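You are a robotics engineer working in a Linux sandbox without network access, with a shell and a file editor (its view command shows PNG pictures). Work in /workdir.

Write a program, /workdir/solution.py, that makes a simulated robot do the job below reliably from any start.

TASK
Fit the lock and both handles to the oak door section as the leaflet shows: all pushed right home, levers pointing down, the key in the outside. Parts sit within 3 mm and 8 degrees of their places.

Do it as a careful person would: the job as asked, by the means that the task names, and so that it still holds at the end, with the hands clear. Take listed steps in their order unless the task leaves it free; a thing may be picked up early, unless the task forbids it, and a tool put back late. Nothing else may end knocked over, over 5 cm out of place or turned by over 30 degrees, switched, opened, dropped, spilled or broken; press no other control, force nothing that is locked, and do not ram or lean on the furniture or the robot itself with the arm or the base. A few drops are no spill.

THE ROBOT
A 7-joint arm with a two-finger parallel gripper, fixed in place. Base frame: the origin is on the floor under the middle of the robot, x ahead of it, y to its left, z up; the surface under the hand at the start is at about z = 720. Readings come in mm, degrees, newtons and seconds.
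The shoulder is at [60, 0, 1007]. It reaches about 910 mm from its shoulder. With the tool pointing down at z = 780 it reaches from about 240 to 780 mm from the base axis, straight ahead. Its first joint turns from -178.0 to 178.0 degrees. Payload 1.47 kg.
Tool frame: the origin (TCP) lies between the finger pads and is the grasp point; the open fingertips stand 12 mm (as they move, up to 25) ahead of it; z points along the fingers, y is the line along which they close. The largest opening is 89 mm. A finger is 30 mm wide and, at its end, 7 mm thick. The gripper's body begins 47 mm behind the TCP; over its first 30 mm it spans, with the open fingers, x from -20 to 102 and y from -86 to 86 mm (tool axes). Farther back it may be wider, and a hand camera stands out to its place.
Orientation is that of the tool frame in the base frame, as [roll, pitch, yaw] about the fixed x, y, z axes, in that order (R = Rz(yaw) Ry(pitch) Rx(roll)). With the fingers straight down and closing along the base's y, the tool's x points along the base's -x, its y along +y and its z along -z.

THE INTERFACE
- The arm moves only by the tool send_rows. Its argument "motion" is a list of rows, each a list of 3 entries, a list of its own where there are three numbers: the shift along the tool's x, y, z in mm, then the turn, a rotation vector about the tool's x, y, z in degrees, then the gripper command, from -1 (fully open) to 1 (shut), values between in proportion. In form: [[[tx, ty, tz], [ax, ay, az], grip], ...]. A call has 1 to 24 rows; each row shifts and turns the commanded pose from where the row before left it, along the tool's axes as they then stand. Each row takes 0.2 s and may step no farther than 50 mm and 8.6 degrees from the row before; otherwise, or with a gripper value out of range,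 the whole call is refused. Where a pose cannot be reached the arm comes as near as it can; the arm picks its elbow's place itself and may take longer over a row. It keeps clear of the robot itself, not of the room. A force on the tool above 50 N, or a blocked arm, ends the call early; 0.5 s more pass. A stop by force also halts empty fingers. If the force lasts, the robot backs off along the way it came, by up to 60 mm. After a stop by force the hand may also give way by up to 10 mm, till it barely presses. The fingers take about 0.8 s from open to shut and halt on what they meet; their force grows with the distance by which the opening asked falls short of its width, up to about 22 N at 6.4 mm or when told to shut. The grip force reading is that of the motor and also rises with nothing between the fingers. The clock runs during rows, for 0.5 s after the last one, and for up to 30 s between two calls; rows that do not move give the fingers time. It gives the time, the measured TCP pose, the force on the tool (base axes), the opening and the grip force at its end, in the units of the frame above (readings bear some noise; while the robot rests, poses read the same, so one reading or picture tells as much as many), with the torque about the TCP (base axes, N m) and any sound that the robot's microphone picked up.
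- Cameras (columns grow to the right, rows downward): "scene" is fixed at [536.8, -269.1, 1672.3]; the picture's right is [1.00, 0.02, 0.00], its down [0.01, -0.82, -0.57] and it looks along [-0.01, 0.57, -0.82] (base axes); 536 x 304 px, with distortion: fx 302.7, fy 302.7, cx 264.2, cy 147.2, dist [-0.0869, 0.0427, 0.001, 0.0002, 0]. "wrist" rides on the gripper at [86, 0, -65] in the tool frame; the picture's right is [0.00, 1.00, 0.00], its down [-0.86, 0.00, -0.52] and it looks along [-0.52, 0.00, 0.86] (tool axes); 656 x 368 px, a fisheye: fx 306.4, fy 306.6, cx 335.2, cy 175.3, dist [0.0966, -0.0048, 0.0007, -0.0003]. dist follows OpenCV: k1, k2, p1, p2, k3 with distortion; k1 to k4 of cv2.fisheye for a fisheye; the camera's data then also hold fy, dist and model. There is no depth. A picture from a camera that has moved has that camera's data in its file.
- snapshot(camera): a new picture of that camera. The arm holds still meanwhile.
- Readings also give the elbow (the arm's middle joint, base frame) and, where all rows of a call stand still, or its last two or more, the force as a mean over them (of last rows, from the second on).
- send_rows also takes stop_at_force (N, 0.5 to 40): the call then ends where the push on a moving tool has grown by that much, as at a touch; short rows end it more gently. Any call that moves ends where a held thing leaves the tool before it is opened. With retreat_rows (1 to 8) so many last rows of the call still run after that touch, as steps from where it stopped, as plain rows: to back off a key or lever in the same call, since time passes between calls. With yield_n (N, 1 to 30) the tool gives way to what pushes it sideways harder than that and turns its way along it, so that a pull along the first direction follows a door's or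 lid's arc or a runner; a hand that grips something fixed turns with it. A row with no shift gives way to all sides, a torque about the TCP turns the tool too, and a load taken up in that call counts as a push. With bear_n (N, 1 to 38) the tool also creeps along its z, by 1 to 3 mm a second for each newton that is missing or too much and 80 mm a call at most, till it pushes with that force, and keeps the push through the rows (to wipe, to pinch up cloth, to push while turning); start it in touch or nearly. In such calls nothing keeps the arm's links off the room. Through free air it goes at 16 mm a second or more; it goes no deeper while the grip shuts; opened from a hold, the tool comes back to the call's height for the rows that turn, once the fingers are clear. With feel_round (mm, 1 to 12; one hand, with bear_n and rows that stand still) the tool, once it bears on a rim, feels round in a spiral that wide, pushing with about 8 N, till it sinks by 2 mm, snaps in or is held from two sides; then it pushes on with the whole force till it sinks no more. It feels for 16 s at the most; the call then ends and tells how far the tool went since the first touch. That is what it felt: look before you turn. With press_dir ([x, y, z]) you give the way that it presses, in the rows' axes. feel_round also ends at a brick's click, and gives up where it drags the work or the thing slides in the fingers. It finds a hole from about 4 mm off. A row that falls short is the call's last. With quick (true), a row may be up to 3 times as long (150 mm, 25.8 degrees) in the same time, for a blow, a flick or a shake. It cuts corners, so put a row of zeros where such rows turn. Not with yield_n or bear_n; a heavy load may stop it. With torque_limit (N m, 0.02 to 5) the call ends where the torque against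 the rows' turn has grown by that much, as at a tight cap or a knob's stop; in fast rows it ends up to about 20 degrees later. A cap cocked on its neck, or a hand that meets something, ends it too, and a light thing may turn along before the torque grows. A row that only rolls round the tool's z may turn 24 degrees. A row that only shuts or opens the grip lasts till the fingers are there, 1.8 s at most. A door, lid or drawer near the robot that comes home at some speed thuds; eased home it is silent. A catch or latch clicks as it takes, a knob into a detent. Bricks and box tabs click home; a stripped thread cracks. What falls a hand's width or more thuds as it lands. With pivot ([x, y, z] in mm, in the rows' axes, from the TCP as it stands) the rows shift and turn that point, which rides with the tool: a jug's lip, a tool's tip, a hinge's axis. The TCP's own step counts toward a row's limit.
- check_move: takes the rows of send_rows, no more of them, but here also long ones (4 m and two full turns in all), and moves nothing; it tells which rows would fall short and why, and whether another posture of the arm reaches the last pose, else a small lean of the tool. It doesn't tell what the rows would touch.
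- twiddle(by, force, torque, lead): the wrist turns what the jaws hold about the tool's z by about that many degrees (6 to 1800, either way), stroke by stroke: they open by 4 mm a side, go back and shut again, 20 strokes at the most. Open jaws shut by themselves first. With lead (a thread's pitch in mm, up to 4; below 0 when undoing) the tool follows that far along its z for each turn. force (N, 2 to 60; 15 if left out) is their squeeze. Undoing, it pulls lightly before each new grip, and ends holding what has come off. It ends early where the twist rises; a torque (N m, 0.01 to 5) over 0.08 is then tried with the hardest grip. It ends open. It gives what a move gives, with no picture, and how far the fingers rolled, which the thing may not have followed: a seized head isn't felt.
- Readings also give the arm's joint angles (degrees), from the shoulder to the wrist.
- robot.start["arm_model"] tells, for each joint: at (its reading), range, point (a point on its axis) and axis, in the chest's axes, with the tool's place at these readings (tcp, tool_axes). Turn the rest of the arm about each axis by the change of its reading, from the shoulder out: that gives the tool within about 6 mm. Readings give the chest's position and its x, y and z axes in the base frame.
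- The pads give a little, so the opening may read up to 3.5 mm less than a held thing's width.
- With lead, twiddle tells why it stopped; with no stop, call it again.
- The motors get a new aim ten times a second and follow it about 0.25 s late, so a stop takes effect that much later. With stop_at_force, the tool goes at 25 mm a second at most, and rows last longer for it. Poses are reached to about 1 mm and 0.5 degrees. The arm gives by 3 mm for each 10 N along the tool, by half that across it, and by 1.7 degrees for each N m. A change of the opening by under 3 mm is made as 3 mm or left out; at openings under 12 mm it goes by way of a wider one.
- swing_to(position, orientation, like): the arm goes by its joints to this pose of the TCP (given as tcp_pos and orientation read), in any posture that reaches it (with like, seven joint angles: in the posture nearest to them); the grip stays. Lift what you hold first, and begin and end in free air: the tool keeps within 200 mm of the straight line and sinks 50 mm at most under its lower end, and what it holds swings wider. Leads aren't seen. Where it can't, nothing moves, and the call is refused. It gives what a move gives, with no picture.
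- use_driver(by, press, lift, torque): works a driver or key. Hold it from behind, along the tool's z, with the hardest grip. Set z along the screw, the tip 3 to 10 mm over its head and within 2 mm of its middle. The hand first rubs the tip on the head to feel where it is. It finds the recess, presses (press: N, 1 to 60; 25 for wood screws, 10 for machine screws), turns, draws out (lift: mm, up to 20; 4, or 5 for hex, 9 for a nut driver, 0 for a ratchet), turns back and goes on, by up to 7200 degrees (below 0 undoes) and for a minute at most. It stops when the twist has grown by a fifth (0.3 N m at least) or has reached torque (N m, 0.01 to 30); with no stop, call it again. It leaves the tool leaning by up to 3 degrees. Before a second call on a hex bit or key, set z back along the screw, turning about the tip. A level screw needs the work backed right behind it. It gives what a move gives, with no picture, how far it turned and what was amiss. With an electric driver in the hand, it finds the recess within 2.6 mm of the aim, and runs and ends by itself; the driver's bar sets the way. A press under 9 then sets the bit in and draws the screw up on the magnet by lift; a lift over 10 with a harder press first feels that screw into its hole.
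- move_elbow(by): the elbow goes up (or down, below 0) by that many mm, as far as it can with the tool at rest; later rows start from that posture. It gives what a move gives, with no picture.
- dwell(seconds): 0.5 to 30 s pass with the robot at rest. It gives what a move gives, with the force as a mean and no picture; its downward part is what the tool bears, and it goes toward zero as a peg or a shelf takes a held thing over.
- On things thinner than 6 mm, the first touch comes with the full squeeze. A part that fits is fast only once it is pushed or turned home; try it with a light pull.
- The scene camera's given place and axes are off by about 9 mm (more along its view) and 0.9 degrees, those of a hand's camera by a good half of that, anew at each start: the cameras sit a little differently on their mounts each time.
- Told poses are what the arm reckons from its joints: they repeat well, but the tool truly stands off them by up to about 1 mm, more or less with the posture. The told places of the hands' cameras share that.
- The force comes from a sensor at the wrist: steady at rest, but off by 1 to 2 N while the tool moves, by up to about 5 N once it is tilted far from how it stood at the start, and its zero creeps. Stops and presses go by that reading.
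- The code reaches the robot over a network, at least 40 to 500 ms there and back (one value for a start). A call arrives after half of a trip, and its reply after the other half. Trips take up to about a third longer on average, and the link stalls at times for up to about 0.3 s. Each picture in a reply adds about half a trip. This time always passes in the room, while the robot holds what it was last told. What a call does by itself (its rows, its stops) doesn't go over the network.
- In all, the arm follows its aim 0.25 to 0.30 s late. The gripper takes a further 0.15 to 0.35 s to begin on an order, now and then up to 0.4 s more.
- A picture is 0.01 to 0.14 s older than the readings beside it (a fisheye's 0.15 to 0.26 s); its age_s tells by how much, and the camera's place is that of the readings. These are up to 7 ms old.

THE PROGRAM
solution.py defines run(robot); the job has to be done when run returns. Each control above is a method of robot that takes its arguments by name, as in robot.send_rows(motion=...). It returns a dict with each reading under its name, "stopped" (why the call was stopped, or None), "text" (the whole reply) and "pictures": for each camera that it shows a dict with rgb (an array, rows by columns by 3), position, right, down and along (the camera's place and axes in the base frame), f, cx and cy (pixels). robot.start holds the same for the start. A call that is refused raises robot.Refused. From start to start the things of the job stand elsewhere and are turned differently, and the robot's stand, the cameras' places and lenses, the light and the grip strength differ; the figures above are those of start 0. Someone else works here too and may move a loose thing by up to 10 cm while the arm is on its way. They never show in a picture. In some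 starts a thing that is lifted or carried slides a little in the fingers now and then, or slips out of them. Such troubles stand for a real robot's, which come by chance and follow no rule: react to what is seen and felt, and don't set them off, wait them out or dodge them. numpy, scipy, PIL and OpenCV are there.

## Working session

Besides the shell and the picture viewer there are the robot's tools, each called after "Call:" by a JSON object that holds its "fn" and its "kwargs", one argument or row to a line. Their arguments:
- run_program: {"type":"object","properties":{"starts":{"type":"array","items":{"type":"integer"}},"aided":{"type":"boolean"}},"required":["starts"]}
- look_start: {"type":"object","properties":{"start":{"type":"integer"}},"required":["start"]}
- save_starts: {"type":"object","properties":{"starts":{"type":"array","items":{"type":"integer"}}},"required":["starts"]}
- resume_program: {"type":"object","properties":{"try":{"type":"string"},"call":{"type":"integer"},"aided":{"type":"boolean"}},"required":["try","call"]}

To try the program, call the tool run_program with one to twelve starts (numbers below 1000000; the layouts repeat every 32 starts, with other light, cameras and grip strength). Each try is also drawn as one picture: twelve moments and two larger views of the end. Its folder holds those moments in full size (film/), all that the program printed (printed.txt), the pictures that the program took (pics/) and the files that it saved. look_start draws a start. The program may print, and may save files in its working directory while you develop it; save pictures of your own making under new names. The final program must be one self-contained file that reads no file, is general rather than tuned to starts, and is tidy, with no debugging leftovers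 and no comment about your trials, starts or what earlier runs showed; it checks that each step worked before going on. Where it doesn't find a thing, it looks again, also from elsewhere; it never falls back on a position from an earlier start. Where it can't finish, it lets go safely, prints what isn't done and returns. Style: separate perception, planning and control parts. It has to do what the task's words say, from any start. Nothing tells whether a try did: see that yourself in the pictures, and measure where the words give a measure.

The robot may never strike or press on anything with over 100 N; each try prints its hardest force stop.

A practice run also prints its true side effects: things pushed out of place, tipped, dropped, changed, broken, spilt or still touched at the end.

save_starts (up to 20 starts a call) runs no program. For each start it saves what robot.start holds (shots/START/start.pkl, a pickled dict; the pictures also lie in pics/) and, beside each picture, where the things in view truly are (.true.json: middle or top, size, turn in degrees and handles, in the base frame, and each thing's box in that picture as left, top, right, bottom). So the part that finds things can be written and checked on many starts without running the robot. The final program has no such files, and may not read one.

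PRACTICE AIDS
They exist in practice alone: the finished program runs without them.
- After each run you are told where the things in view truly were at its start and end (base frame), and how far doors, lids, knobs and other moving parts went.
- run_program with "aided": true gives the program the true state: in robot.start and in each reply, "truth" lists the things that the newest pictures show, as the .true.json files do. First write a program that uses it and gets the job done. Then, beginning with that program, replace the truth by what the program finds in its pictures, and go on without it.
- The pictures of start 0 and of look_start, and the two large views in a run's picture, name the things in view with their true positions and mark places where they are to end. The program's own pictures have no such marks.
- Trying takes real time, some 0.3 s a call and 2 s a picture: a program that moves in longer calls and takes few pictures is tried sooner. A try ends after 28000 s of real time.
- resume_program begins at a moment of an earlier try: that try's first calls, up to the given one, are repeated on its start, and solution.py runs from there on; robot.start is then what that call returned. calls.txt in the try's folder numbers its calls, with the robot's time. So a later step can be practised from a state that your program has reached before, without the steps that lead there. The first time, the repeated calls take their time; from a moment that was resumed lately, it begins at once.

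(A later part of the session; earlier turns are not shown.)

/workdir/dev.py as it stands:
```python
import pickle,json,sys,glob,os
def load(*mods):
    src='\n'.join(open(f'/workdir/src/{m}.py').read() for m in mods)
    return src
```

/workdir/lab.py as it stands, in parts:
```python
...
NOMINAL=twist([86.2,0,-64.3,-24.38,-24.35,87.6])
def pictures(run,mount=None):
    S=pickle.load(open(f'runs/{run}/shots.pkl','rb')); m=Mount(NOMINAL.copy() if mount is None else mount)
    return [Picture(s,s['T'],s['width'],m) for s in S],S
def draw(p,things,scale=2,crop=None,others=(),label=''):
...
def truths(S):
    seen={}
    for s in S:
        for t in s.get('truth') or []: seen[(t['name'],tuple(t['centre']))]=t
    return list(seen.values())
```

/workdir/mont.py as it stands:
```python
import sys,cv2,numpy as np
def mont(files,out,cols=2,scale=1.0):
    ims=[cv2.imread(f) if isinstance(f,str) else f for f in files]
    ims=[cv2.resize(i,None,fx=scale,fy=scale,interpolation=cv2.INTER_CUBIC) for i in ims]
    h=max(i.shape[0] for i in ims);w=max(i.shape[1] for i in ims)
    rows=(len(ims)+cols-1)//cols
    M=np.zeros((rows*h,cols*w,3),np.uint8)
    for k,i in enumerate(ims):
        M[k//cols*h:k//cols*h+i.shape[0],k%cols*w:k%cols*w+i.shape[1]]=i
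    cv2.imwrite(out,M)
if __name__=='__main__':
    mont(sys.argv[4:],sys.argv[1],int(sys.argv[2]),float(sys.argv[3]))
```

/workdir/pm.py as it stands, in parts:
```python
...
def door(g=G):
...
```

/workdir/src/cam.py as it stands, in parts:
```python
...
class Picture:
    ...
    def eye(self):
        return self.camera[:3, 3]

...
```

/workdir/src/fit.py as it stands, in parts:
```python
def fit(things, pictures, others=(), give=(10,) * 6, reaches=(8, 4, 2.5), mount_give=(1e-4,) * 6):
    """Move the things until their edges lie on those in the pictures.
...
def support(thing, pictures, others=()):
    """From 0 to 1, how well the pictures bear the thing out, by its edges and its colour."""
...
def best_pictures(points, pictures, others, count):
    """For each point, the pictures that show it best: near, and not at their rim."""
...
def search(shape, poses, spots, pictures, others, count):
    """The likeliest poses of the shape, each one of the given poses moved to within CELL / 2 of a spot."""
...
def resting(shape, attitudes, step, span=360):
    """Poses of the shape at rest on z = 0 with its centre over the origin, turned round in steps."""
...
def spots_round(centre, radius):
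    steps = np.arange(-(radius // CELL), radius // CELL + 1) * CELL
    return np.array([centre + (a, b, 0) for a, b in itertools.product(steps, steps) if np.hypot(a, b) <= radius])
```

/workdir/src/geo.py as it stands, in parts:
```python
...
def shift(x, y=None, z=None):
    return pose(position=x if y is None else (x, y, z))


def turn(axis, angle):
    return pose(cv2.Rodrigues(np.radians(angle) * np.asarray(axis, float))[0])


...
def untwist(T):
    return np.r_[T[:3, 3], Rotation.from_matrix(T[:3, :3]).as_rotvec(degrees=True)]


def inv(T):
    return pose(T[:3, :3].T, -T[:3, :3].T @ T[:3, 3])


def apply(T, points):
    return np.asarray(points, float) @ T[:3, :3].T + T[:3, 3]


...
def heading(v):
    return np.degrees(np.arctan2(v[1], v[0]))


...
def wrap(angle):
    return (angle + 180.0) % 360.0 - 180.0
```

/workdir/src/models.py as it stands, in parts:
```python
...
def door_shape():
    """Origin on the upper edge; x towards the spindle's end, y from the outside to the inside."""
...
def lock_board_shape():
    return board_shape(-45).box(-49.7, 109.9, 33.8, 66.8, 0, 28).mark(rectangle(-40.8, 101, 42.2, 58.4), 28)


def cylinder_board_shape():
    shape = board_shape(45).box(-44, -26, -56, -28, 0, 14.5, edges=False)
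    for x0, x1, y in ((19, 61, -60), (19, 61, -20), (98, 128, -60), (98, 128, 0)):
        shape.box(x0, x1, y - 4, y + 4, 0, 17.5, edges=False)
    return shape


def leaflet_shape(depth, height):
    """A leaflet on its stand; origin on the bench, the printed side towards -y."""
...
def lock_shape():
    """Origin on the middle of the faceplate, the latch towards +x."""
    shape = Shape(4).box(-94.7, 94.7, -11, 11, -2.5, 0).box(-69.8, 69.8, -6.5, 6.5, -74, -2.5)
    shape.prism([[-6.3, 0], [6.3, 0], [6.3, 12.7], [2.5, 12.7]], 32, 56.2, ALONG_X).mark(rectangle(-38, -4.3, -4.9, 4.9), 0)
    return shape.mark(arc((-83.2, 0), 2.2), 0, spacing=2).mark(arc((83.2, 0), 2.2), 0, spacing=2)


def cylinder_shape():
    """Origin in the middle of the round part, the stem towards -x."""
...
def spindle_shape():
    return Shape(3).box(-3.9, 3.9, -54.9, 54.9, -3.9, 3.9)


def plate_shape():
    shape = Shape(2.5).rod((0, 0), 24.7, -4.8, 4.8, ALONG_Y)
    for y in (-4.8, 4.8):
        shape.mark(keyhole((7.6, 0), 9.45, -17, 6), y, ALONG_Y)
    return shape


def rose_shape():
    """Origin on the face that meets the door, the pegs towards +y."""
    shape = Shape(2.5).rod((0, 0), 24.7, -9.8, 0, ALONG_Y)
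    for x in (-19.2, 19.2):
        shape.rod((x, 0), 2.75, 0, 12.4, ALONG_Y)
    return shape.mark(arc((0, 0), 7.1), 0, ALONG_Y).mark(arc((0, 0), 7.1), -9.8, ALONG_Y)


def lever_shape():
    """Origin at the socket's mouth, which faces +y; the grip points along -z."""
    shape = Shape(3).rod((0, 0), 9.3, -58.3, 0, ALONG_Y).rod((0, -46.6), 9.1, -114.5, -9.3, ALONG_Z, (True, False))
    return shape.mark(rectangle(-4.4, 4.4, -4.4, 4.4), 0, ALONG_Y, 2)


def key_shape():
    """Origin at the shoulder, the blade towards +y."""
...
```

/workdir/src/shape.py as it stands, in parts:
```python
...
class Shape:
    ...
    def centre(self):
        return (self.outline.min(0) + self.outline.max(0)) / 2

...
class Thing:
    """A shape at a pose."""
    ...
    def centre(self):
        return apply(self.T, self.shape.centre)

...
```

Call:
{"fn": "run_program", "kwargs": {
  "starts": [0,1,2,5,11,21,23,25],
  "aided": true
}}

```text
start 0: the program ran to its end; ended at 57 s after 45 calls; force stops 0; side effects: none; picture: runs/020_start0/film.png
truly, at the start (base frame, mm): sash lock middle [322.0, 627.0, 772.0], turned -58.0 degrees; square spindle middle [792.0, 146.0, 747.0], turned -42.0 degrees; lock cylinder middle [750.0, 84.0, 751.0], turned -42.0 degrees; lever rose middle [389.0, 368.0, 745.0], turned -162.0 degrees; keyhole plate middle [364.0, 541.0, 754.0], turned -58.0 degrees; steel lever middle [226.0, 367.0, 730.0], turned 128.0 degrees; lever rose middle [510.0, 235.0, 745.0], turned 64.0 degrees; keyhole plate middle [673.0, 125.0, 754.0], turned -42.0 degrees; steel lever middle [459.0, 165.0, 729.0], turned -4.0 degrees; door key middle [691.0, 36.0, 747.0], turned -42.0 degrees; lock board middle [323.0, 568.0, 752.0], turned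 -58.0 degrees
truly, at the end (base frame, mm): sash lock middle [322.0, 627.0, 772.0], turned -58.0 degrees; square spindle middle [792.0, 146.0, 747.0], turned -42.0 degrees; lock cylinder middle [750.0, 84.0, 751.0], turned -42.0 degrees; lever rose middle [389.0, 368.0, 745.0], turned -162.0 degrees; keyhole plate middle [364.0, 541.0, 754.0], turned -58.0 degrees; steel lever middle [226.0, 367.0, 730.0], turned 128.0 degrees; lever rose middle [510.0, 235.0, 745.0], turned 64.0 degrees; keyhole plate middle [673.0, 125.0, 754.0], turned -42.0 degrees; steel lever middle [459.0, 165.0, 729.0], turned -4.0 degrees; door key middle [691.0, 36.0, 747.0], turned -42.0 degrees; lock board middle [323.0, 568.0, 752.0], turned -58.0 degrees; leaflet middle [823.0, 335.0, 853.0], turned -45.0 degrees
[0.59 0.54 0.2  0.19] [479. 333. 900.] 45.25453612724504

start 1: the program ran to its end; ended at 68 s after 45 calls; force stops 0; side effects: none; picture: runs/020_start1/film.png
truly, at the start (base frame, mm): sash lock middle [221.0, 747.0, 772.0], turned -179.0 degrees; square spindle middle [579.0, 327.0, 747.0], turned -37.0 degrees; lock cylinder middle [541.0, 261.0, 751.0], turned -37.0 degrees; lever rose middle [70.0, 700.0, 731.0], turned -31.0 degrees; keyhole plate middle [190.0, 582.0, 754.0], turned -46.0 degrees; steel lever middle [112.0, 483.0, 791.0], turned 134.0 degrees; lever rose middle [326.0, 532.0, 745.0], turned 1.0 degrees; keyhole plate middle [461.0, 297.0, 754.0], turned -37.0 degrees; steel lever middle [296.0, 199.0, 734.0], turned 126.0 degrees; door key middle [486.0, 209.0, 747.0], turned -37.0 degrees; cylinder board middle [485.0, 253.0, 752.0], turned -37.0 degrees
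truly, at the end (base frame, mm): sash lock middle [221.0, 747.0, 772.0], turned -179.0 degrees; square spindle middle [579.0, 327.0, 747.0], turned -37.0 degrees; lock cylinder middle [541.0, 261.0, 751.0], turned -37.0 degrees; lever rose middle [70.0, 700.0, 731.0], turned -31.0 degrees; keyhole plate middle [190.0, 582.0, 754.0], turned -46.0 degrees; steel lever middle [112.0, 483.0, 791.0], turned 134.0 degrees; lever rose middle [326.0, 532.0, 745.0], turned 1.0 degrees; keyhole plate middle [461.0, 297.0, 754.0], turned -37.0 degrees; steel lever middle [296.0, 199.0, 734.0], turned 126.0 degrees; door key middle [486.0, 209.0, 747.0], turned -37.0 degrees; lock board middle [144.0, 601.0, 752.0], turned -46.0 degrees; cylinder board middle [485.0, 253.0, 752.0], turned -37.0 degrees; leaflet middle [717.0, 455.0, 853.0], turned -45.0 degrees
[0.47 0.44 0.17 0.17] [378. 425. 907.] 44.869773716797326

start 2: the program ran to its end; ended at 56 s after 39 calls; force stops 0; side effects: none; picture: runs/020_start2/film.png
truly, at the start (base frame, mm): sash lock middle [-8.0, 745.0, 763.0], turned 129.0 degrees; square spindle middle [608.0, 304.0, 747.0], turned -45.0 degrees; lock cylinder middle [562.0, 244.0, 751.0], turned -45.0 degrees; lever rose middle [244.0, 786.0, 731.0], turned -132.0 degrees; keyhole plate middle [131.0, 649.0, 754.0], turned -47.0 degrees; steel lever middle [159.0, 515.0, 729.0], turned 154.0 degrees; lever rose middle [304.0, 278.0, 745.0], turned 59.0 degrees; keyhole plate middle [488.0, 290.0, 754.0], turned -45.0 degrees; steel lever middle [335.0, 448.0, 738.0], turned -8.0 degrees; door key middle [501.0, 200.0, 747.0], turned -45.0 degrees
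truly, at the end (base frame, mm): sash lock middle [-8.0, 745.0, 763.0], turned 129.0 degrees; square spindle middle [608.0, 304.0, 747.0], turned -45.0 degrees; lock cylinder middle [562.0, 244.0, 751.0], turned -45.0 degrees; lever rose middle [244.0, 786.0, 731.0], turned -132.0 degrees; keyhole plate middle [131.0, 649.0, 754.0], turned -47.0 degrees; steel lever middle [159.0, 515.0, 729.0], turned 154.0 degrees; lever rose middle [304.0, 278.0, 745.0], turned 59.0 degrees; keyhole plate middle [488.0, 290.0, 754.0], turned -45.0 degrees; steel lever middle [335.0, 448.0, 738.0], turned -8.0 degrees; door key middle [501.0, 200.0, 747.0], turned -45.0 degrees; lock board middle [86.0, 668.0, 752.0], turned -47.0 degrees
[0.54 0.49 0.15 0.18] [301. 503. 910.] 45.27831693373444
skip near [[96. 50. -2. 35. -6. 89. 49.]]
skip door [[ 80.  54.  -9.  35.  -9. 112. -40.]]

start 5: the program ran to its end; ended at 70 s after 42 calls; force stops 0; side effects: none; picture: runs/020_start5/film.png
truly, at the start (base frame, mm): sash lock middle [275.0, 611.0, 772.0], turned -45.0 degrees; square spindle middle [786.0, 205.0, 747.0], turned -52.0 degrees; lock cylinder middle [734.0, 150.0, 751.0], turned -52.0 degrees; lever rose middle [191.0, 646.0, 734.0], turned 135.0 degrees; keyhole plate middle [335.0, 537.0, 754.0], turned -45.0 degrees; steel lever middle [370.0, 459.0, 735.0], turned -137.0 degrees; lever rose middle [453.0, 179.0, 745.0], turned 35.0 degrees; keyhole plate middle [665.0, 204.0, 754.0], turned -52.0 degrees; steel lever middle [488.0, 89.0, 733.0], turned 129.0 degrees; door key middle [667.0, 113.0, 747.0], turned -52.0 degrees
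truly, at the end (base frame, mm): sash lock middle [275.0, 611.0, 772.0], turned -45.0 degrees; square spindle middle [786.0, 205.0, 747.0], turned -52.0 degrees; lock cylinder middle [734.0, 150.0, 751.0], turned -52.0 degrees; lever rose middle [191.0, 646.0, 734.0], turned 135.0 degrees; keyhole plate middle [335.0, 537.0, 754.0], turned -45.0 degrees; steel lever middle [370.0, 459.0, 735.0], turned -137.0 degrees; lever rose middle [453.0, 179.0, 745.0], turned 35.0 degrees; keyhole plate middle [665.0, 204.0, 754.0], turned -52.0 degrees; steel lever middle [488.0, 89.0, 733.0], turned 129.0 degrees; door key middle [667.0, 113.0, 747.0], turned -52.0 degrees; lock board middle [289.0, 555.0, 752.0], turned -45.0 degrees; leaflet middle [832.0, 410.0, 853.0], turned -44.0 degrees; cylinder board middle [678.0, 157.0, 752.0], turned -52.0 degrees
[0.67 0.62 0.28 0.21] [509. 363. 916.] 45.21766588412929
skip door [[ 21.  54.   9.  35.  12. 109.  50.]]

start 11: the program ran to its end; ended at 51 s after 45 calls; force stops 0; side effects: none; picture: runs/020_start11/film.png
truly, at the start (base frame, mm): sash lock middle [455.0, 319.0, 731.0], turned 91.0 degrees; square spindle middle [522.0, -428.0, 747.0], turned -87.0 degrees; lock cylinder middle [448.0, -442.0, 751.0], turned -87.0 degrees; keyhole plate middle [449.0, 124.0, 754.0], turned -91.0 degrees; steel lever middle [302.0, 6.0, 735.0], turned 64.0 degrees; lever rose middle [534.0, -279.0, 745.0], turned -174.0 degrees; keyhole plate middle [423.0, -358.0, 754.0], turned -87.0 degrees; steel lever middle [346.0, -214.0, 729.0], turned -83.0 degrees; door key middle [372.0, -434.0, 747.0], turned -87.0 degrees; cylinder board middle [406.0, -404.0, 752.0], turned -87.0 degrees
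truly, at the end (base frame, mm): sash lock middle [455.0, 319.0, 731.0], turned 91.0 degrees; square spindle middle [522.0, -428.0, 747.0], turned -87.0 degrees; lock cylinder middle [448.0, -442.0, 751.0], turned -87.0 degrees; lever rose middle [530.0, 54.0, 745.0], turned 2.0 degrees; keyhole plate middle [449.0, 124.0, 754.0], turned -91.0 degrees; steel lever middle [302.0, 6.0, 735.0], turned 64.0 degrees; lever rose middle [534.0, -279.0, 745.0], turned -174.0 degrees; keyhole plate middle [423.0, -358.0, 754.0], turned -87.0 degrees; steel lever middle [346.0, -214.0, 729.0], turned -83.0 degrees; door key middle [372.0, -434.0, 747.0], turned -87.0 degrees; lock board middle [430.0, 170.0, 752.0], turned -91.0 degrees; leaflet middle [717.0, -336.0, 853.0], turned -90.0 degrees
[0.36 0.32 0.31 0.14] [ 480. -108.  914.] -179.82467765544553
FLIPPED

start 21: the program ran to its end; ended at 44 s after 39 calls; force stops 0; side effects: none; picture: runs/020_start21/film.png
truly, at the start (base frame, mm): sash lock middle [437.0, 371.0, 731.0], turned 96.0 degrees; square spindle middle [557.0, -359.0, 747.0], turned -88.0 degrees; lock cylinder middle [482.0, -371.0, 751.0], turned -88.0 degrees; lever rose middle [649.0, 222.0, 745.0], turned 179.0 degrees; keyhole plate middle [443.0, 151.0, 754.0], turned -105.0 degrees; steel lever middle [380.0, 93.0, 734.0], turned -154.0 degrees; lever rose middle [292.0, -343.0, 754.0], turned -11.0 degrees; keyhole plate middle [459.0, -287.0, 754.0], turned -88.0 degrees; steel lever middle [326.0, -217.0, 735.0], turned 161.0 degrees; door key middle [407.0, -361.0, 747.0], turned -88.0 degrees
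truly, at the end (base frame, mm): sash lock middle [437.0, 371.0, 731.0], turned 96.0 degrees; square spindle middle [557.0, -359.0, 747.0], turned -88.0 degrees; lock cylinder middle [482.0, -371.0, 751.0], turned -88.0 degrees; lever rose middle [649.0, 222.0, 745.0], turned 179.0 degrees; keyhole plate middle [443.0, 151.0, 754.0], turned -105.0 degrees; steel lever middle [380.0, 93.0, 734.0], turned -154.0 degrees; lever rose middle [292.0, -343.0, 754.0], turned -11.0 degrees; keyhole plate middle [459.0, -287.0, 754.0], turned -88.0 degrees; steel lever middle [326.0, -217.0, 735.0], turned 161.0 degrees; door key middle [407.0, -361.0, 747.0], turned -88.0 degrees; lock board middle [436.0, 199.0, 752.0], turned -105.0 degrees; leaflet middle [732.0, -274.0, 853.0], turned -90.0 degrees
[0.38 0.38 0.16 0.14] [441. -49. 912.] 0.48992487122821826
skip near [[ 13. -35.  -0. 140.  -2.  66.  13.]]
skip far [[ 11. -37.   0. 157. -16.  24.  23.]]

start 23: the program ran to its end; ended at 52 s after 45 calls; force stops 0; side effects: none; picture: runs/020_start23/film.png
truly, at the start (base frame, mm): sash lock middle [266.0, 634.0, 772.0], turned 140.0 degrees; square spindle middle [695.0, 236.0, 747.0], turned -48.0 degrees; lock cylinder middle [647.0, 178.0, 751.0], turned -48.0 degrees; lever rose middle [271.0, 428.0, 731.0], turned 150.0 degrees; keyhole plate middle [269.0, 566.0, 754.0], turned -40.0 degrees; steel lever middle [271.0, 357.0, 729.0], turned 132.0 degrees; lever rose middle [532.0, 261.0, 745.0], turned 163.0 degrees; keyhole plate middle [575.0, 228.0, 754.0], turned -48.0 degrees; steel lever middle [461.0, 235.0, 740.0], turned -174.0 degrees; door key middle [583.0, 137.0, 747.0], turned -48.0 degrees
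truly, at the end (base frame, mm): sash lock middle [266.0, 634.0, 772.0], turned 140.0 degrees; square spindle middle [695.0, 236.0, 747.0], turned -48.0 degrees; lock cylinder middle [647.0, 178.0, 751.0], turned -48.0 degrees; lever rose middle [271.0, 428.0, 731.0], turned 150.0 degrees; keyhole plate middle [269.0, 566.0, 754.0], turned -40.0 degrees; steel lever middle [271.0, 357.0, 729.0], turned 132.0 degrees; lever rose middle [532.0, 261.0, 745.0], turned 163.0 degrees; keyhole plate middle [575.0, 228.0, 754.0], turned -48.0 degrees; steel lever middle [461.0, 235.0, 740.0], turned -174.0 degrees; door key middle [583.0, 137.0, 747.0], turned -48.0 degrees; lock board middle [222.0, 580.0, 752.0], turned -40.0 degrees; leaflet middle [780.0, 392.0, 853.0], turned -44.0 degrees; cylinder board middle [590.0, 181.0, 752.0], turned -48.0 degrees
[0.5  0.47 0.15 0.15] [443. 367. 909.] 44.40951406082678

start 25: the program ran to its end; ended at 62 s after 45 calls; force stops 0; side effects: none; picture: runs/020_start25/film.png
truly, at the start (base frame, mm): sash lock middle [409.0, 196.0, 772.0], turned 106.0 degrees; square spindle middle [559.0, -497.0, 747.0], turned -88.0 degrees; lock cylinder middle [484.0, -509.0, 751.0], turned -88.0 degrees; lever rose middle [640.0, 88.0, 745.0], turned -128.0 degrees; keyhole plate middle [453.0, 67.0, 754.0], turned -90.0 degrees; steel lever middle [279.0, -43.0, 729.0], turned 107.0 degrees; lever rose middle [430.0, -342.0, 731.0], turned -58.0 degrees; keyhole plate middle [461.0, -425.0, 754.0], turned -88.0 degrees; steel lever middle [380.0, -324.0, 734.0], turned -175.0 degrees; door key middle [409.0, -499.0, 747.0], turned -88.0 degrees
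truly, at the end (base frame, mm): sash lock middle [409.0, 196.0, 772.0], turned 106.0 degrees; square spindle middle [559.0, -497.0, 747.0], turned -88.0 degrees; lock cylinder middle [484.0, -509.0, 751.0], turned -88.0 degrees; lever rose middle [640.0, 88.0, 745.0], turned -128.0 degrees; keyhole plate middle [453.0, 67.0, 754.0], turned -90.0 degrees; steel lever middle [279.0, -43.0, 729.0], turned 107.0 degrees; lever rose middle [430.0, -342.0, 731.0], turned -58.0 degrees; keyhole plate middle [461.0, -425.0, 754.0], turned -88.0 degrees; steel lever middle [380.0, -324.0, 734.0], turned -175.0 degrees; door key middle [409.0, -499.0, 747.0], turned -88.0 degrees; lock board middle [433.0, 112.0, 752.0], turned -90.0 degrees; leaflet middle [727.0, -381.0, 853.0], turned -91.0 degrees
[0.63 0.68 0.17 0.15] [ 469. -159.  907.] -0.4907979231262903
```

```bash
cd /workdir; ls runs/020_start0; cat > t20.py <<'E'
from lab import *
TAB=720
def find_door(P):
    base=np.array([60,0,720.]); door=door_shape(); spots=spots_round(base,700); spots=spots[np.linalg.norm(spots-base,axis=1)>300]
    c=[Thing(door,T) for s,T in search(door,resting(door,[np.eye(4)],7.5),spots,P[:3],[],4)]
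    for t in c: fit([t],P[:3],reaches=(14,7,3))
    d=max(c,key=lambda t:support(t,P[:3]))
    if abs(wrap(heading(d.T[:,0])-heading(d.T[:3,3]-base)))>90: d.T=d.T@turn(Z,180)
    return d
if __name__=='__main__':
  for run in sys.argv[1:]:
    P,S=pictures(run); t0=time.time()
    d=find_door(P); t1=time.time()
    fit([d],P,reaches=(14,8))
    fit([d],P,reaches=(10,6,4,2.5,2),mount_give=(6,6,6,1,1,1))
    f=Thing(d.shape,d.T@turn(Z,180)); fit([f],P,reaches=(3,2))
    print(run,d.T[:3,3],untwist(d.T)[3:],'sup',round(support(d,P),2),round(support(f,P),2),'mount',untwist(inv(NOMINAL)@P[0].mount.T),round(t1-t0,1),round(time.time()-t1,1))
    pickle.dump((d.T,P[0].mount.T),open(f'runs/{run}/door.pkl','wb'))
E
python3 t20.py 019_start3 $(cd runs; ls -d 020*)
```

```text
calls.txt
film
film.png
pics
printed.txt
shots.pkl
solution.py
019_start3 [470.3  -55.52 909.74] [ 0.04 -0.01 -0.06] sup 0.79 0.68 mount [ 6.97 -0.68 -5.78 -0.04  0.21 -0.26] 0.7 0.8
020_start0 [477.26 328.56 910.28] [ 0.   -0.01 44.96] sup 0.72 0.62 mount [ 0.68  3.41 -6.54 -0.54  0.04  0.49] 0.8 0.8
020_start1 [371.92 435.21 909.8 ] [ 0.04 -0.06 44.98] sup 0.79 0.68 mount [ 0.88 -0.07 -6.27 -0.39 -0.    0.17] 0.7 0.8
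020_start11 [ 470.16 -104.74  909.92] [ 0.04 -0.04  0.04] sup 0.71 0.62 mount [-2.56 -1.88 -1.72  0.32 -0.54 -0.3 ] 0.7 0.8
020_start2 [300.88 505.16 910.25] [ 0.1   0.05 44.98] sup 0.7 0.6 mount [-2.79  1.61  1.41 -0.11 -0.05  0.41] 0.7 0.7
020_start21 [446.66 -54.82 910.15] [-0.03 -0.08  0.05] sup 0.38 0.37 mount [ 6.82 -4.99  0.68 -0.33 -0.2   0.34] 0.6 0.7
020_start23 [442.65 364.62 909.93] [ 0.1  -0.13 44.98] sup 0.69 0.59 mount [ 1.27 -0.21 -1.18  0.05  0.19 -0.5 ] 0.7 0.8
020_start25 [ 470.38 -155.27  909.76] [ 0.04 -0.02 -0.04] sup 0.74 0.64 mount [-5.6  -2.99 -0.91 -0.34  0.3  -0.33] 0.7 0.8
020_start5 [512.47 363.16 909.71] [-0.01  0.05 44.92] sup 0.75 0.65 mount [ 0.41 -2.18  4.16  0.19  0.04  0.28] 0.7 0.8
```

```bash
cd /workdir && cat > t21.py <<'E'
from lab import *
run=sys.argv[1]; D,M=pickle.load(open(f'runs/{run}/door.pkl','rb'))
P,S=pictures(run,M); d=Thing(door_shape(),D)
mont([draw(P[i],[d],1.4) for i in eval(sys.argv[2])],'v/a.png',2)
E
python3 t21.py 020_start21 "[4,6,9,10]"
```

```text
(no output)
```

View /workdir/v/a.png

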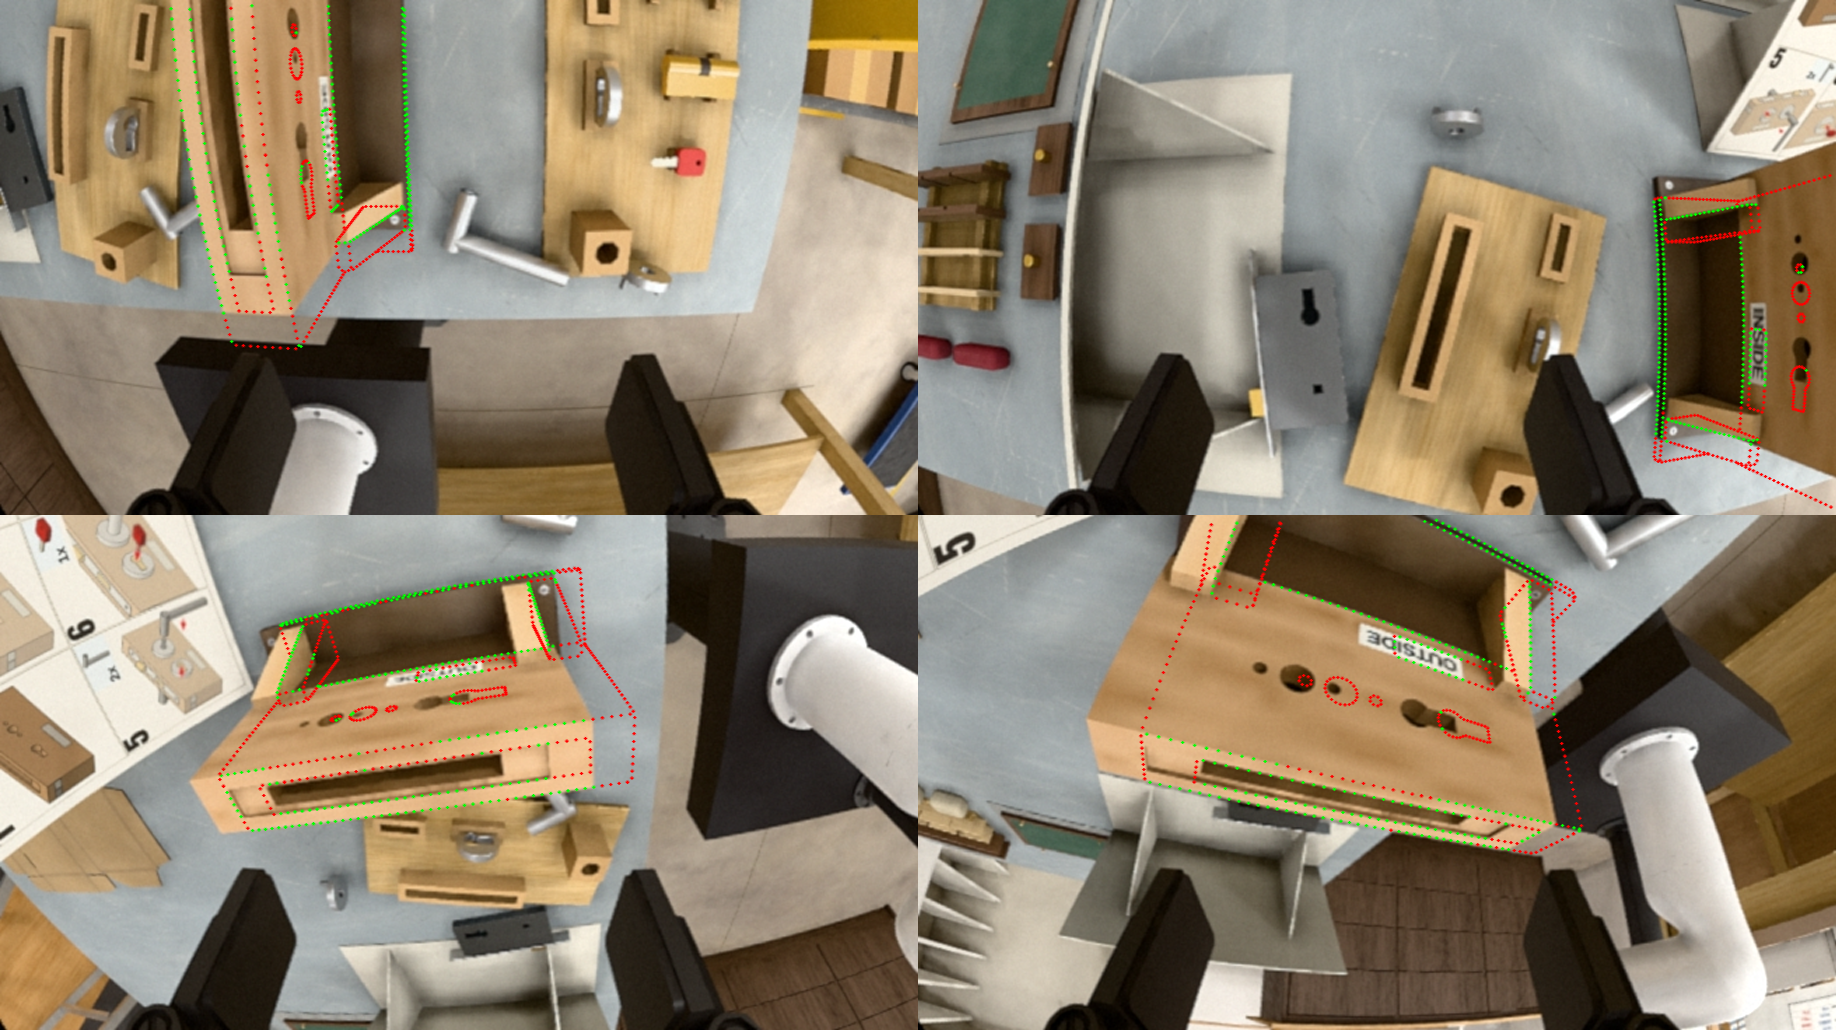

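```bash
cd /workdir && cat > src/kinds.py <<'E'
class Kind:
    """A kind of part: its shape, how it may lie, and where it belongs in the door.

    twins are the turns that leave the shape as it is; a part goes in along entry, in its own axes.
    """

    def __init__(self, name, shape, attitudes, twins, homes, entry=Y):
        self.name, self.shape, self.attitudes, self.homes, self.entry = name, shape, attitudes, homes, entry
        self.twins = [np.eye(4), *twins]

    @cached_property
    def rests(self):
        return resting(self.shape, self.attitudes, np.clip(600 / self.shape.radius, 6, 15))


def both_faces(home):
    """A home on the door's outside, and the one opposite."""
    return [home, shift(home[:3, 3] * (1, -1, 1)) @ turn(Z, 180)]


LOCK = Kind("lock", lock_shape(), [np.eye(4), turn(X, 86.5), turn(X, -86.5)], [], [np.eye(4)], -Z)
CYLINDER = Kind("cylinder", cylinder_shape(), [turn(Y, -8)], [turn(X, 180)], [shift(-30, 0, -50)])
SPINDLE = Kind("spindle", spindle_shape(), [np.eye(4)],
               [turn(Z, a) @ turn(Y, b) for a in (0, 180) for b in (0, 90, 180, 270)][1:], [shift(36, 0, -50)])
PLATE = Kind("keyhole plate", plate_shape(), [turn(X, 90), *(turn(Y, a) for a in range(-90, 91, 45))], [turn(X, 180)],
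             [shift(-38, -27, -50), shift(-38, 27, -50) @ turn(X, 180)])
ROSE = Kind("rose", rose_shape(), [turn(X, 90), turn(X, -60), *(turn(Y, a) for a in range(0, 180, 45))], [turn(Y, 180)],
            both_faces(shift(36, -22, -50)))
LEVER = Kind("lever", lever_shape(), [turn(Y, 90), turn(Y, -90)], [], both_faces(shift(36, -32, -50)))
KEY = Kind("key", key_shape(), [np.eye(4), turn(Y, 180)], [], [shift(-32, -33, -50)])
KINDS = LOCK, CYLINDER, SPINDLE, PLATE, ROSE, LEVER, KEY


def holders(row):
    """Poses, on a board, of the parts in the holders that both boards have."""
    return {LEVER: [shift(-105, row, 115) @ turn(Z, a) @ shift(0, 46.6, 0) for a in range(0, 360, 15)],
            PLATE: [shift(20, row, 25.4) @ turn(Z, a) @ turn(Y, b) for a in (0, 180) for b in range(-90, 91, 45)],
            ROSE: [shift(110, row, 25.4) @ turn(Z, a) @ shift(0, 4.9, 0) for a in (0, 180)]}


BOARDS = ((lock_board_shape(), {**holders(-45), LOCK: [shift(30, 50, 74) @ turn(Z, a) for a in (0, 180)]}),
          (cylinder_board_shape(), {**holders(45), CYLINDER: [shift(48.1, -40, 22.8)], SPINDLE: [shift(115, -30, 18.4)],
                                    KEY: [shift(-35, -26.7, 18.6)]}))
DOOR = door_shape()
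LEAFLETS = leaflet_shape(193, 265), leaflet_shape(235, 236)
E
cat > t22.py <<'E'
from lab import *
exec(load('kinds'))
from t20 import find_door
def near(t,P,others,n=5):
    return best_pictures(t.centre[None],P,others,n)[0] or P[:1]
def settle(t,P,others,give=(10,)*6,reaches=(8,4,2.5),n=5):
    V=near(t,P,others,n); fit([t],V,others,give,reaches); return support(t,V,others)
def candidates(shape,poses,spots,P,others,count,**kw):
    out=[]
    for s,T in search(shape,poses,spots,P,others,count):
        t=Thing(shape,T); t.score=s; t.sup=settle(t,P,others,**kw); out.append(t)
    return sorted(out,key=lambda t:-t.sup)
def door_and_mount(P):
    d=find_door(P)
    for k in range(2):
        c=[Thing(DOOR,d.T@shift(x,0,0)) for x in (0,-24,24,-12,12)]
        for t in c: fit([t],P,reaches=(10,6,3))
        d=max(c,key=lambda t:support(t,P))
        fit([d],P,reaches=(10,6,4,2.5,2),mount_give=(6,6,6,1,1,1))
    return d
def show(c,tr,n=5): 
    return ' | '.join(f"{t.sup:.2f}/{getattr(t,'score',0):.2f} e{min([np.linalg.norm(t.centre-x['centre']) for x in tr] or [999]):.0f}" for t in c[:n])
if __name__=='__main__':
  for run in sys.argv[1:]:
    P,S=pictures(run); TR=truths(S); t0=time.time()
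    d=door_and_mount(P); print(run,d.T[:3,3],round(support(d,P),2),round(time.time()-t0,1))
    pickle.dump((d.T,P[0].mount.T),open(f'runs/{run}/door.pkl','wb'))
    foot=d.T[:3,3]-190*Z; spots=spots_round(foot,720); loc=apply(inv(d.T),spots)
    known=[d]
    for (shape,_),name in zip(BOARDS,('lock board','cylinder board')):
        t0=time.time(); c=candidates(shape,resting(shape,[np.eye(4)],5),spots[(np.abs(loc[:,0])<350)&(np.abs(loc[:,1])<520)],P,known,6,give=(20,20,3,1,1,10),reaches=(12,6,3))
        print('  ',name,show(c,[x for x in TR if x['name']==name]),round(time.time()-t0,1)); known.append(c[0])
    for shape in LEAFLETS:
        t0=time.time(); c=candidates(shape,resting(shape,[np.eye(4)],5),spots,P,known,6,give=(20,20,3,1,1,10),reaches=(12,6,3),n=8)
        print('   leaflet',show(c,[x for x in TR if x['name']=='leaflet']),round(time.time()-t0,1),apply(inv(d.T),c[0].T[:3,3]),heading((inv(d.T)@c[0].T)[:,0]).round()); known.append(c[0])
    pickle.dump([t.T for t in known],open(f'runs/{run}/fixed.pkl','wb'))
E
python3 t22.py 019_start3 $(cd runs; ls -d 020*)
```

```text
019_start3 [470.3  -55.52 909.75] 0.79 4.2
   lock board 0.60/0.31 e0 | 0.33/0.19 e1 | 0.28/0.20 e616 | 0.28/0.17 e615 | 0.20/0.12 e682 1.7
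   cylinder board 0.67/0.27 e1 | 0.51/0.25 e616 | 0.49/0.30 e616 | 0.26/0.21 e11 | 0.16/0.14 e99 1.4
   leaflet 0.70/0.28 e3 | 0.49/0.26 e27 | 0.47/0.20 e66 | 0.44/0.20 e279 | 0.32/0.19 e117 1.5 [ 253.66 -244.23 -186.79] -89.0
   leaflet 0.59/0.27 e3 | 0.45/0.22 e57 | 0.37/0.16 e11 | 0.29/0.17 e147 | 0.16/0.17 e53 1.7 [  29.16  557.22 -193.04] 180.0
020_start0 [477.26 328.56 910.28] 0.72 4.4
   lock board 0.57/0.29 e1 | 0.28/0.18 e0 | 0.24/0.20 e613 | 0.22/0.21 e620 | 0.14/0.16 e591 1.8
   cylinder board 0.66/0.30 e1 | 0.40/0.25 e613 | 0.39/0.24 e613 | 0.28/0.20 e28 | 0.16/0.15 e508 1.5
   leaflet 0.72/0.28 e4 | 0.57/0.23 e25 | 0.48/0.20 e83 | 0.47/0.20 e120 | 0.46/0.21 e277 1.5 [ 248.65 -240.3  -187.49] -90.0
   leaflet 0.65/0.28 e2 | 0.53/0.20 e58 | 0.38/0.18 e116 | 0.21/0.17 e511 | 0.15/0.16 e227 1.6 [  30.73  556.34 -189.88] -180.0
020_start1 [371.92 435.21 909.8 ] 0.79 4.5
   lock board 0.68/0.35 e1 | 0.27/0.18 e395 | 0.26/0.20 e484 | 0.18/0.20 e495 | 0.17/0.15 e435 1.7
   cylinder board 0.70/0.28 e2 | 0.41/0.27 e488 | 0.41/0.22 e488 | 0.29/0.21 e33 | 0.17/0.16 e127 1.5
   leaflet 0.71/0.23 e2 | 0.53/0.22 e26 | 0.48/0.18 e149 | 0.38/0.18 e271 | 0.35/0.21 e309 1.4 [ 259.59 -229.56 -187.79] -90.0
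   leaflet 0.68/0.26 e3 | 0.36/0.18 e133 | 0.23/0.16 e814 | 0.19/0.17 e10 | 0.18/0.16 e74 1.4 [  30.55  557.25 -189.78] -180.0
020_start11 [ 470.16 -104.73  909.92] 0.71 4.3
   lock board 0.66/0.38 e1 | 0.33/0.22 e1 | 0.32/0.22 e575 | 0.30/0.20 e575 | 0.24/0.19 e572 1.6
   cylinder board 0.67/0.30 e0 | 0.46/0.27 e575 | 0.45/0.27 e575 | 0.35/0.19 e0 | 0.31/0.18 e42 1.4
   leaflet 0.72/0.29 e4 | 0.44/0.20 e21 | 0.42/0.19 e284 | 0.34/0.18 e2 | 0.31/0.21 e74 1.5 [ 246.85 -230.48 -185.96] -90.0
   leaflet 0.51/0.27 e3 | 0.25/0.16 e469 | 0.25/0.16 e498 | 0.22/0.16 e79 | 0.21/0.15 e18 1.4 [  30.53  561.95 -191.98] 179.0
020_start2 [300.88 505.16 910.25] 0.7 3.8
   lock board 0.69/0.34 e0 | 0.28/0.22 e598 | 0.27/0.14 e74 | 0.21/0.15 e597 | 0.21/0.18 e10 1.6
   cylinder board 0.63/0.34 e0 | 0.45/0.25 e597 | 0.33/0.20 e1 | 0.32/0.14 e90 | 0.25/0.16 e507 1.3
   leaflet 0.80/0.19 e4 | 0.40/0.16 e7 | 0.28/0.19 e32 | 0.25/0.20 e333 | 0.14/0.19 e250 1.3 [ 260.41 -221.56 -185.19] -89.0
   leaflet 0.69/0.23 e3 | 0.28/0.18 e251 | 0.27/0.20 e62 | 0.20/0.21 e152 | 0.13/0.19 e154 1.2 [  31.86  555.83 -191.08] -180.0
020_start21 [469.72 -54.8  910.22] 0.72 3.4
   lock board 0.66/0.34 e1 | 0.30/0.23 e1 | 0.28/0.21 e531 | 0.18/0.21 e538 | 0.13/0.13 e90 1.5
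   cylinder board 0.65/0.29 e1 | 0.46/0.26 e533 | 0.39/0.26 e533 | 0.32/0.26 e1 | 0.15/0.16 e648 1.3
   leaflet 0.73/0.20 e4 | 0.42/0.19 e309 | 0.39/0.18 e122 | 0.38/0.18 e30 | 0.30/0.18 e494 1.3 [ 262.06 -224.   -190.82] -91.0
   leaflet 0.56/0.26 e1 | 0.39/0.19 e514 | 0.31/0.16 e75 | 0.18/0.16 e552 | 0.18/0.16 e104 1.5 [  30.86  557.35 -189.61] 180.0
020_start23 [442.65 364.62 909.93] 0.69 4.4
   lock board 0.61/0.31 e1 | 0.27/0.21 e545 | 0.25/0.20 e545 | 0.18/0.13 e406 | 0.15/0.18 e423 1.8
   cylinder board 0.64/0.29 e1 | 0.36/0.24 e544 | 0.34/0.21 e3 | 0.33/0.29 e544 | 0.25/0.18 e43 1.4
   leaflet 0.74/0.24 e4 | 0.56/0.23 e27 | 0.46/0.18 e158 | 0.42/0.17 e193 | 0.40/0.17 e292 1.4 [ 258.43 -220.14 -185.69] -89.0
   leaflet 0.69/0.30 e2 | 0.53/0.21 e58 | 0.33/0.15 e22 | 0.31/0.15 e223 | 0.29/0.18 e113 1.5 [  30.45  556.28 -190.04] -180.0
020_start25 [ 470.38 -155.27  909.76] 0.74 4.4
   lock board 0.66/0.34 e1 | 0.32/0.21 e1 | 0.32/0.24 e583 | 0.28/0.16 e73 | 0.26/0.20 e584 1.7
   cylinder board 0.68/0.29 e0 | 0.44/0.25 e584 | 0.40/0.24 e584 | 0.34/0.21 e0 | 0.23/0.15 e589 1.4
   leaflet 0.64/0.24 e2 | 0.49/0.20 e335 | 0.48/0.19 e174 | 0.43/0.25 e25 | 0.35/0.20 e291 1.4 [ 257.53 -227.55 -189.28] -91.0
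   leaflet 0.58/0.27 e3 | 0.44/0.18 e85 | 0.39/0.16 e90 | 0.25/0.14 e509 | 0.24/0.16 e535 1.5 [  29.3   557.79 -192.28] 180.0
020_start5 [512.48 363.16 909.71] 0.75 4.0
   lock board 0.58/0.32 e1 | 0.30/0.21 e556 | 0.27/0.19 e561 | 0.25/0.15 e452 | 0.24/0.15 e18 1.6
   cylinder board 0.69/0.26 e2 | 0.44/0.24 e556 | 0.37/0.23 e555 | 0.30/0.19 e30 | 0.16/0.12 e181 1.3
   leaflet 0.53/0.21 e27 | 0.50/0.16 e159 | 0.49/0.19 e24 | 0.47/0.17 e314 | 0.43/0.18 e92 1.3 [  30.69  535.33 -191.01] -180.0
   leaflet 0.70/0.25 e1 | 0.49/0.18 e60 | 0.29/0.15 e131 | 0.23/0.16 e487 | 0.23/0.18 e166 1.3 [  30.22  555.66 -190.12] -180.0
```

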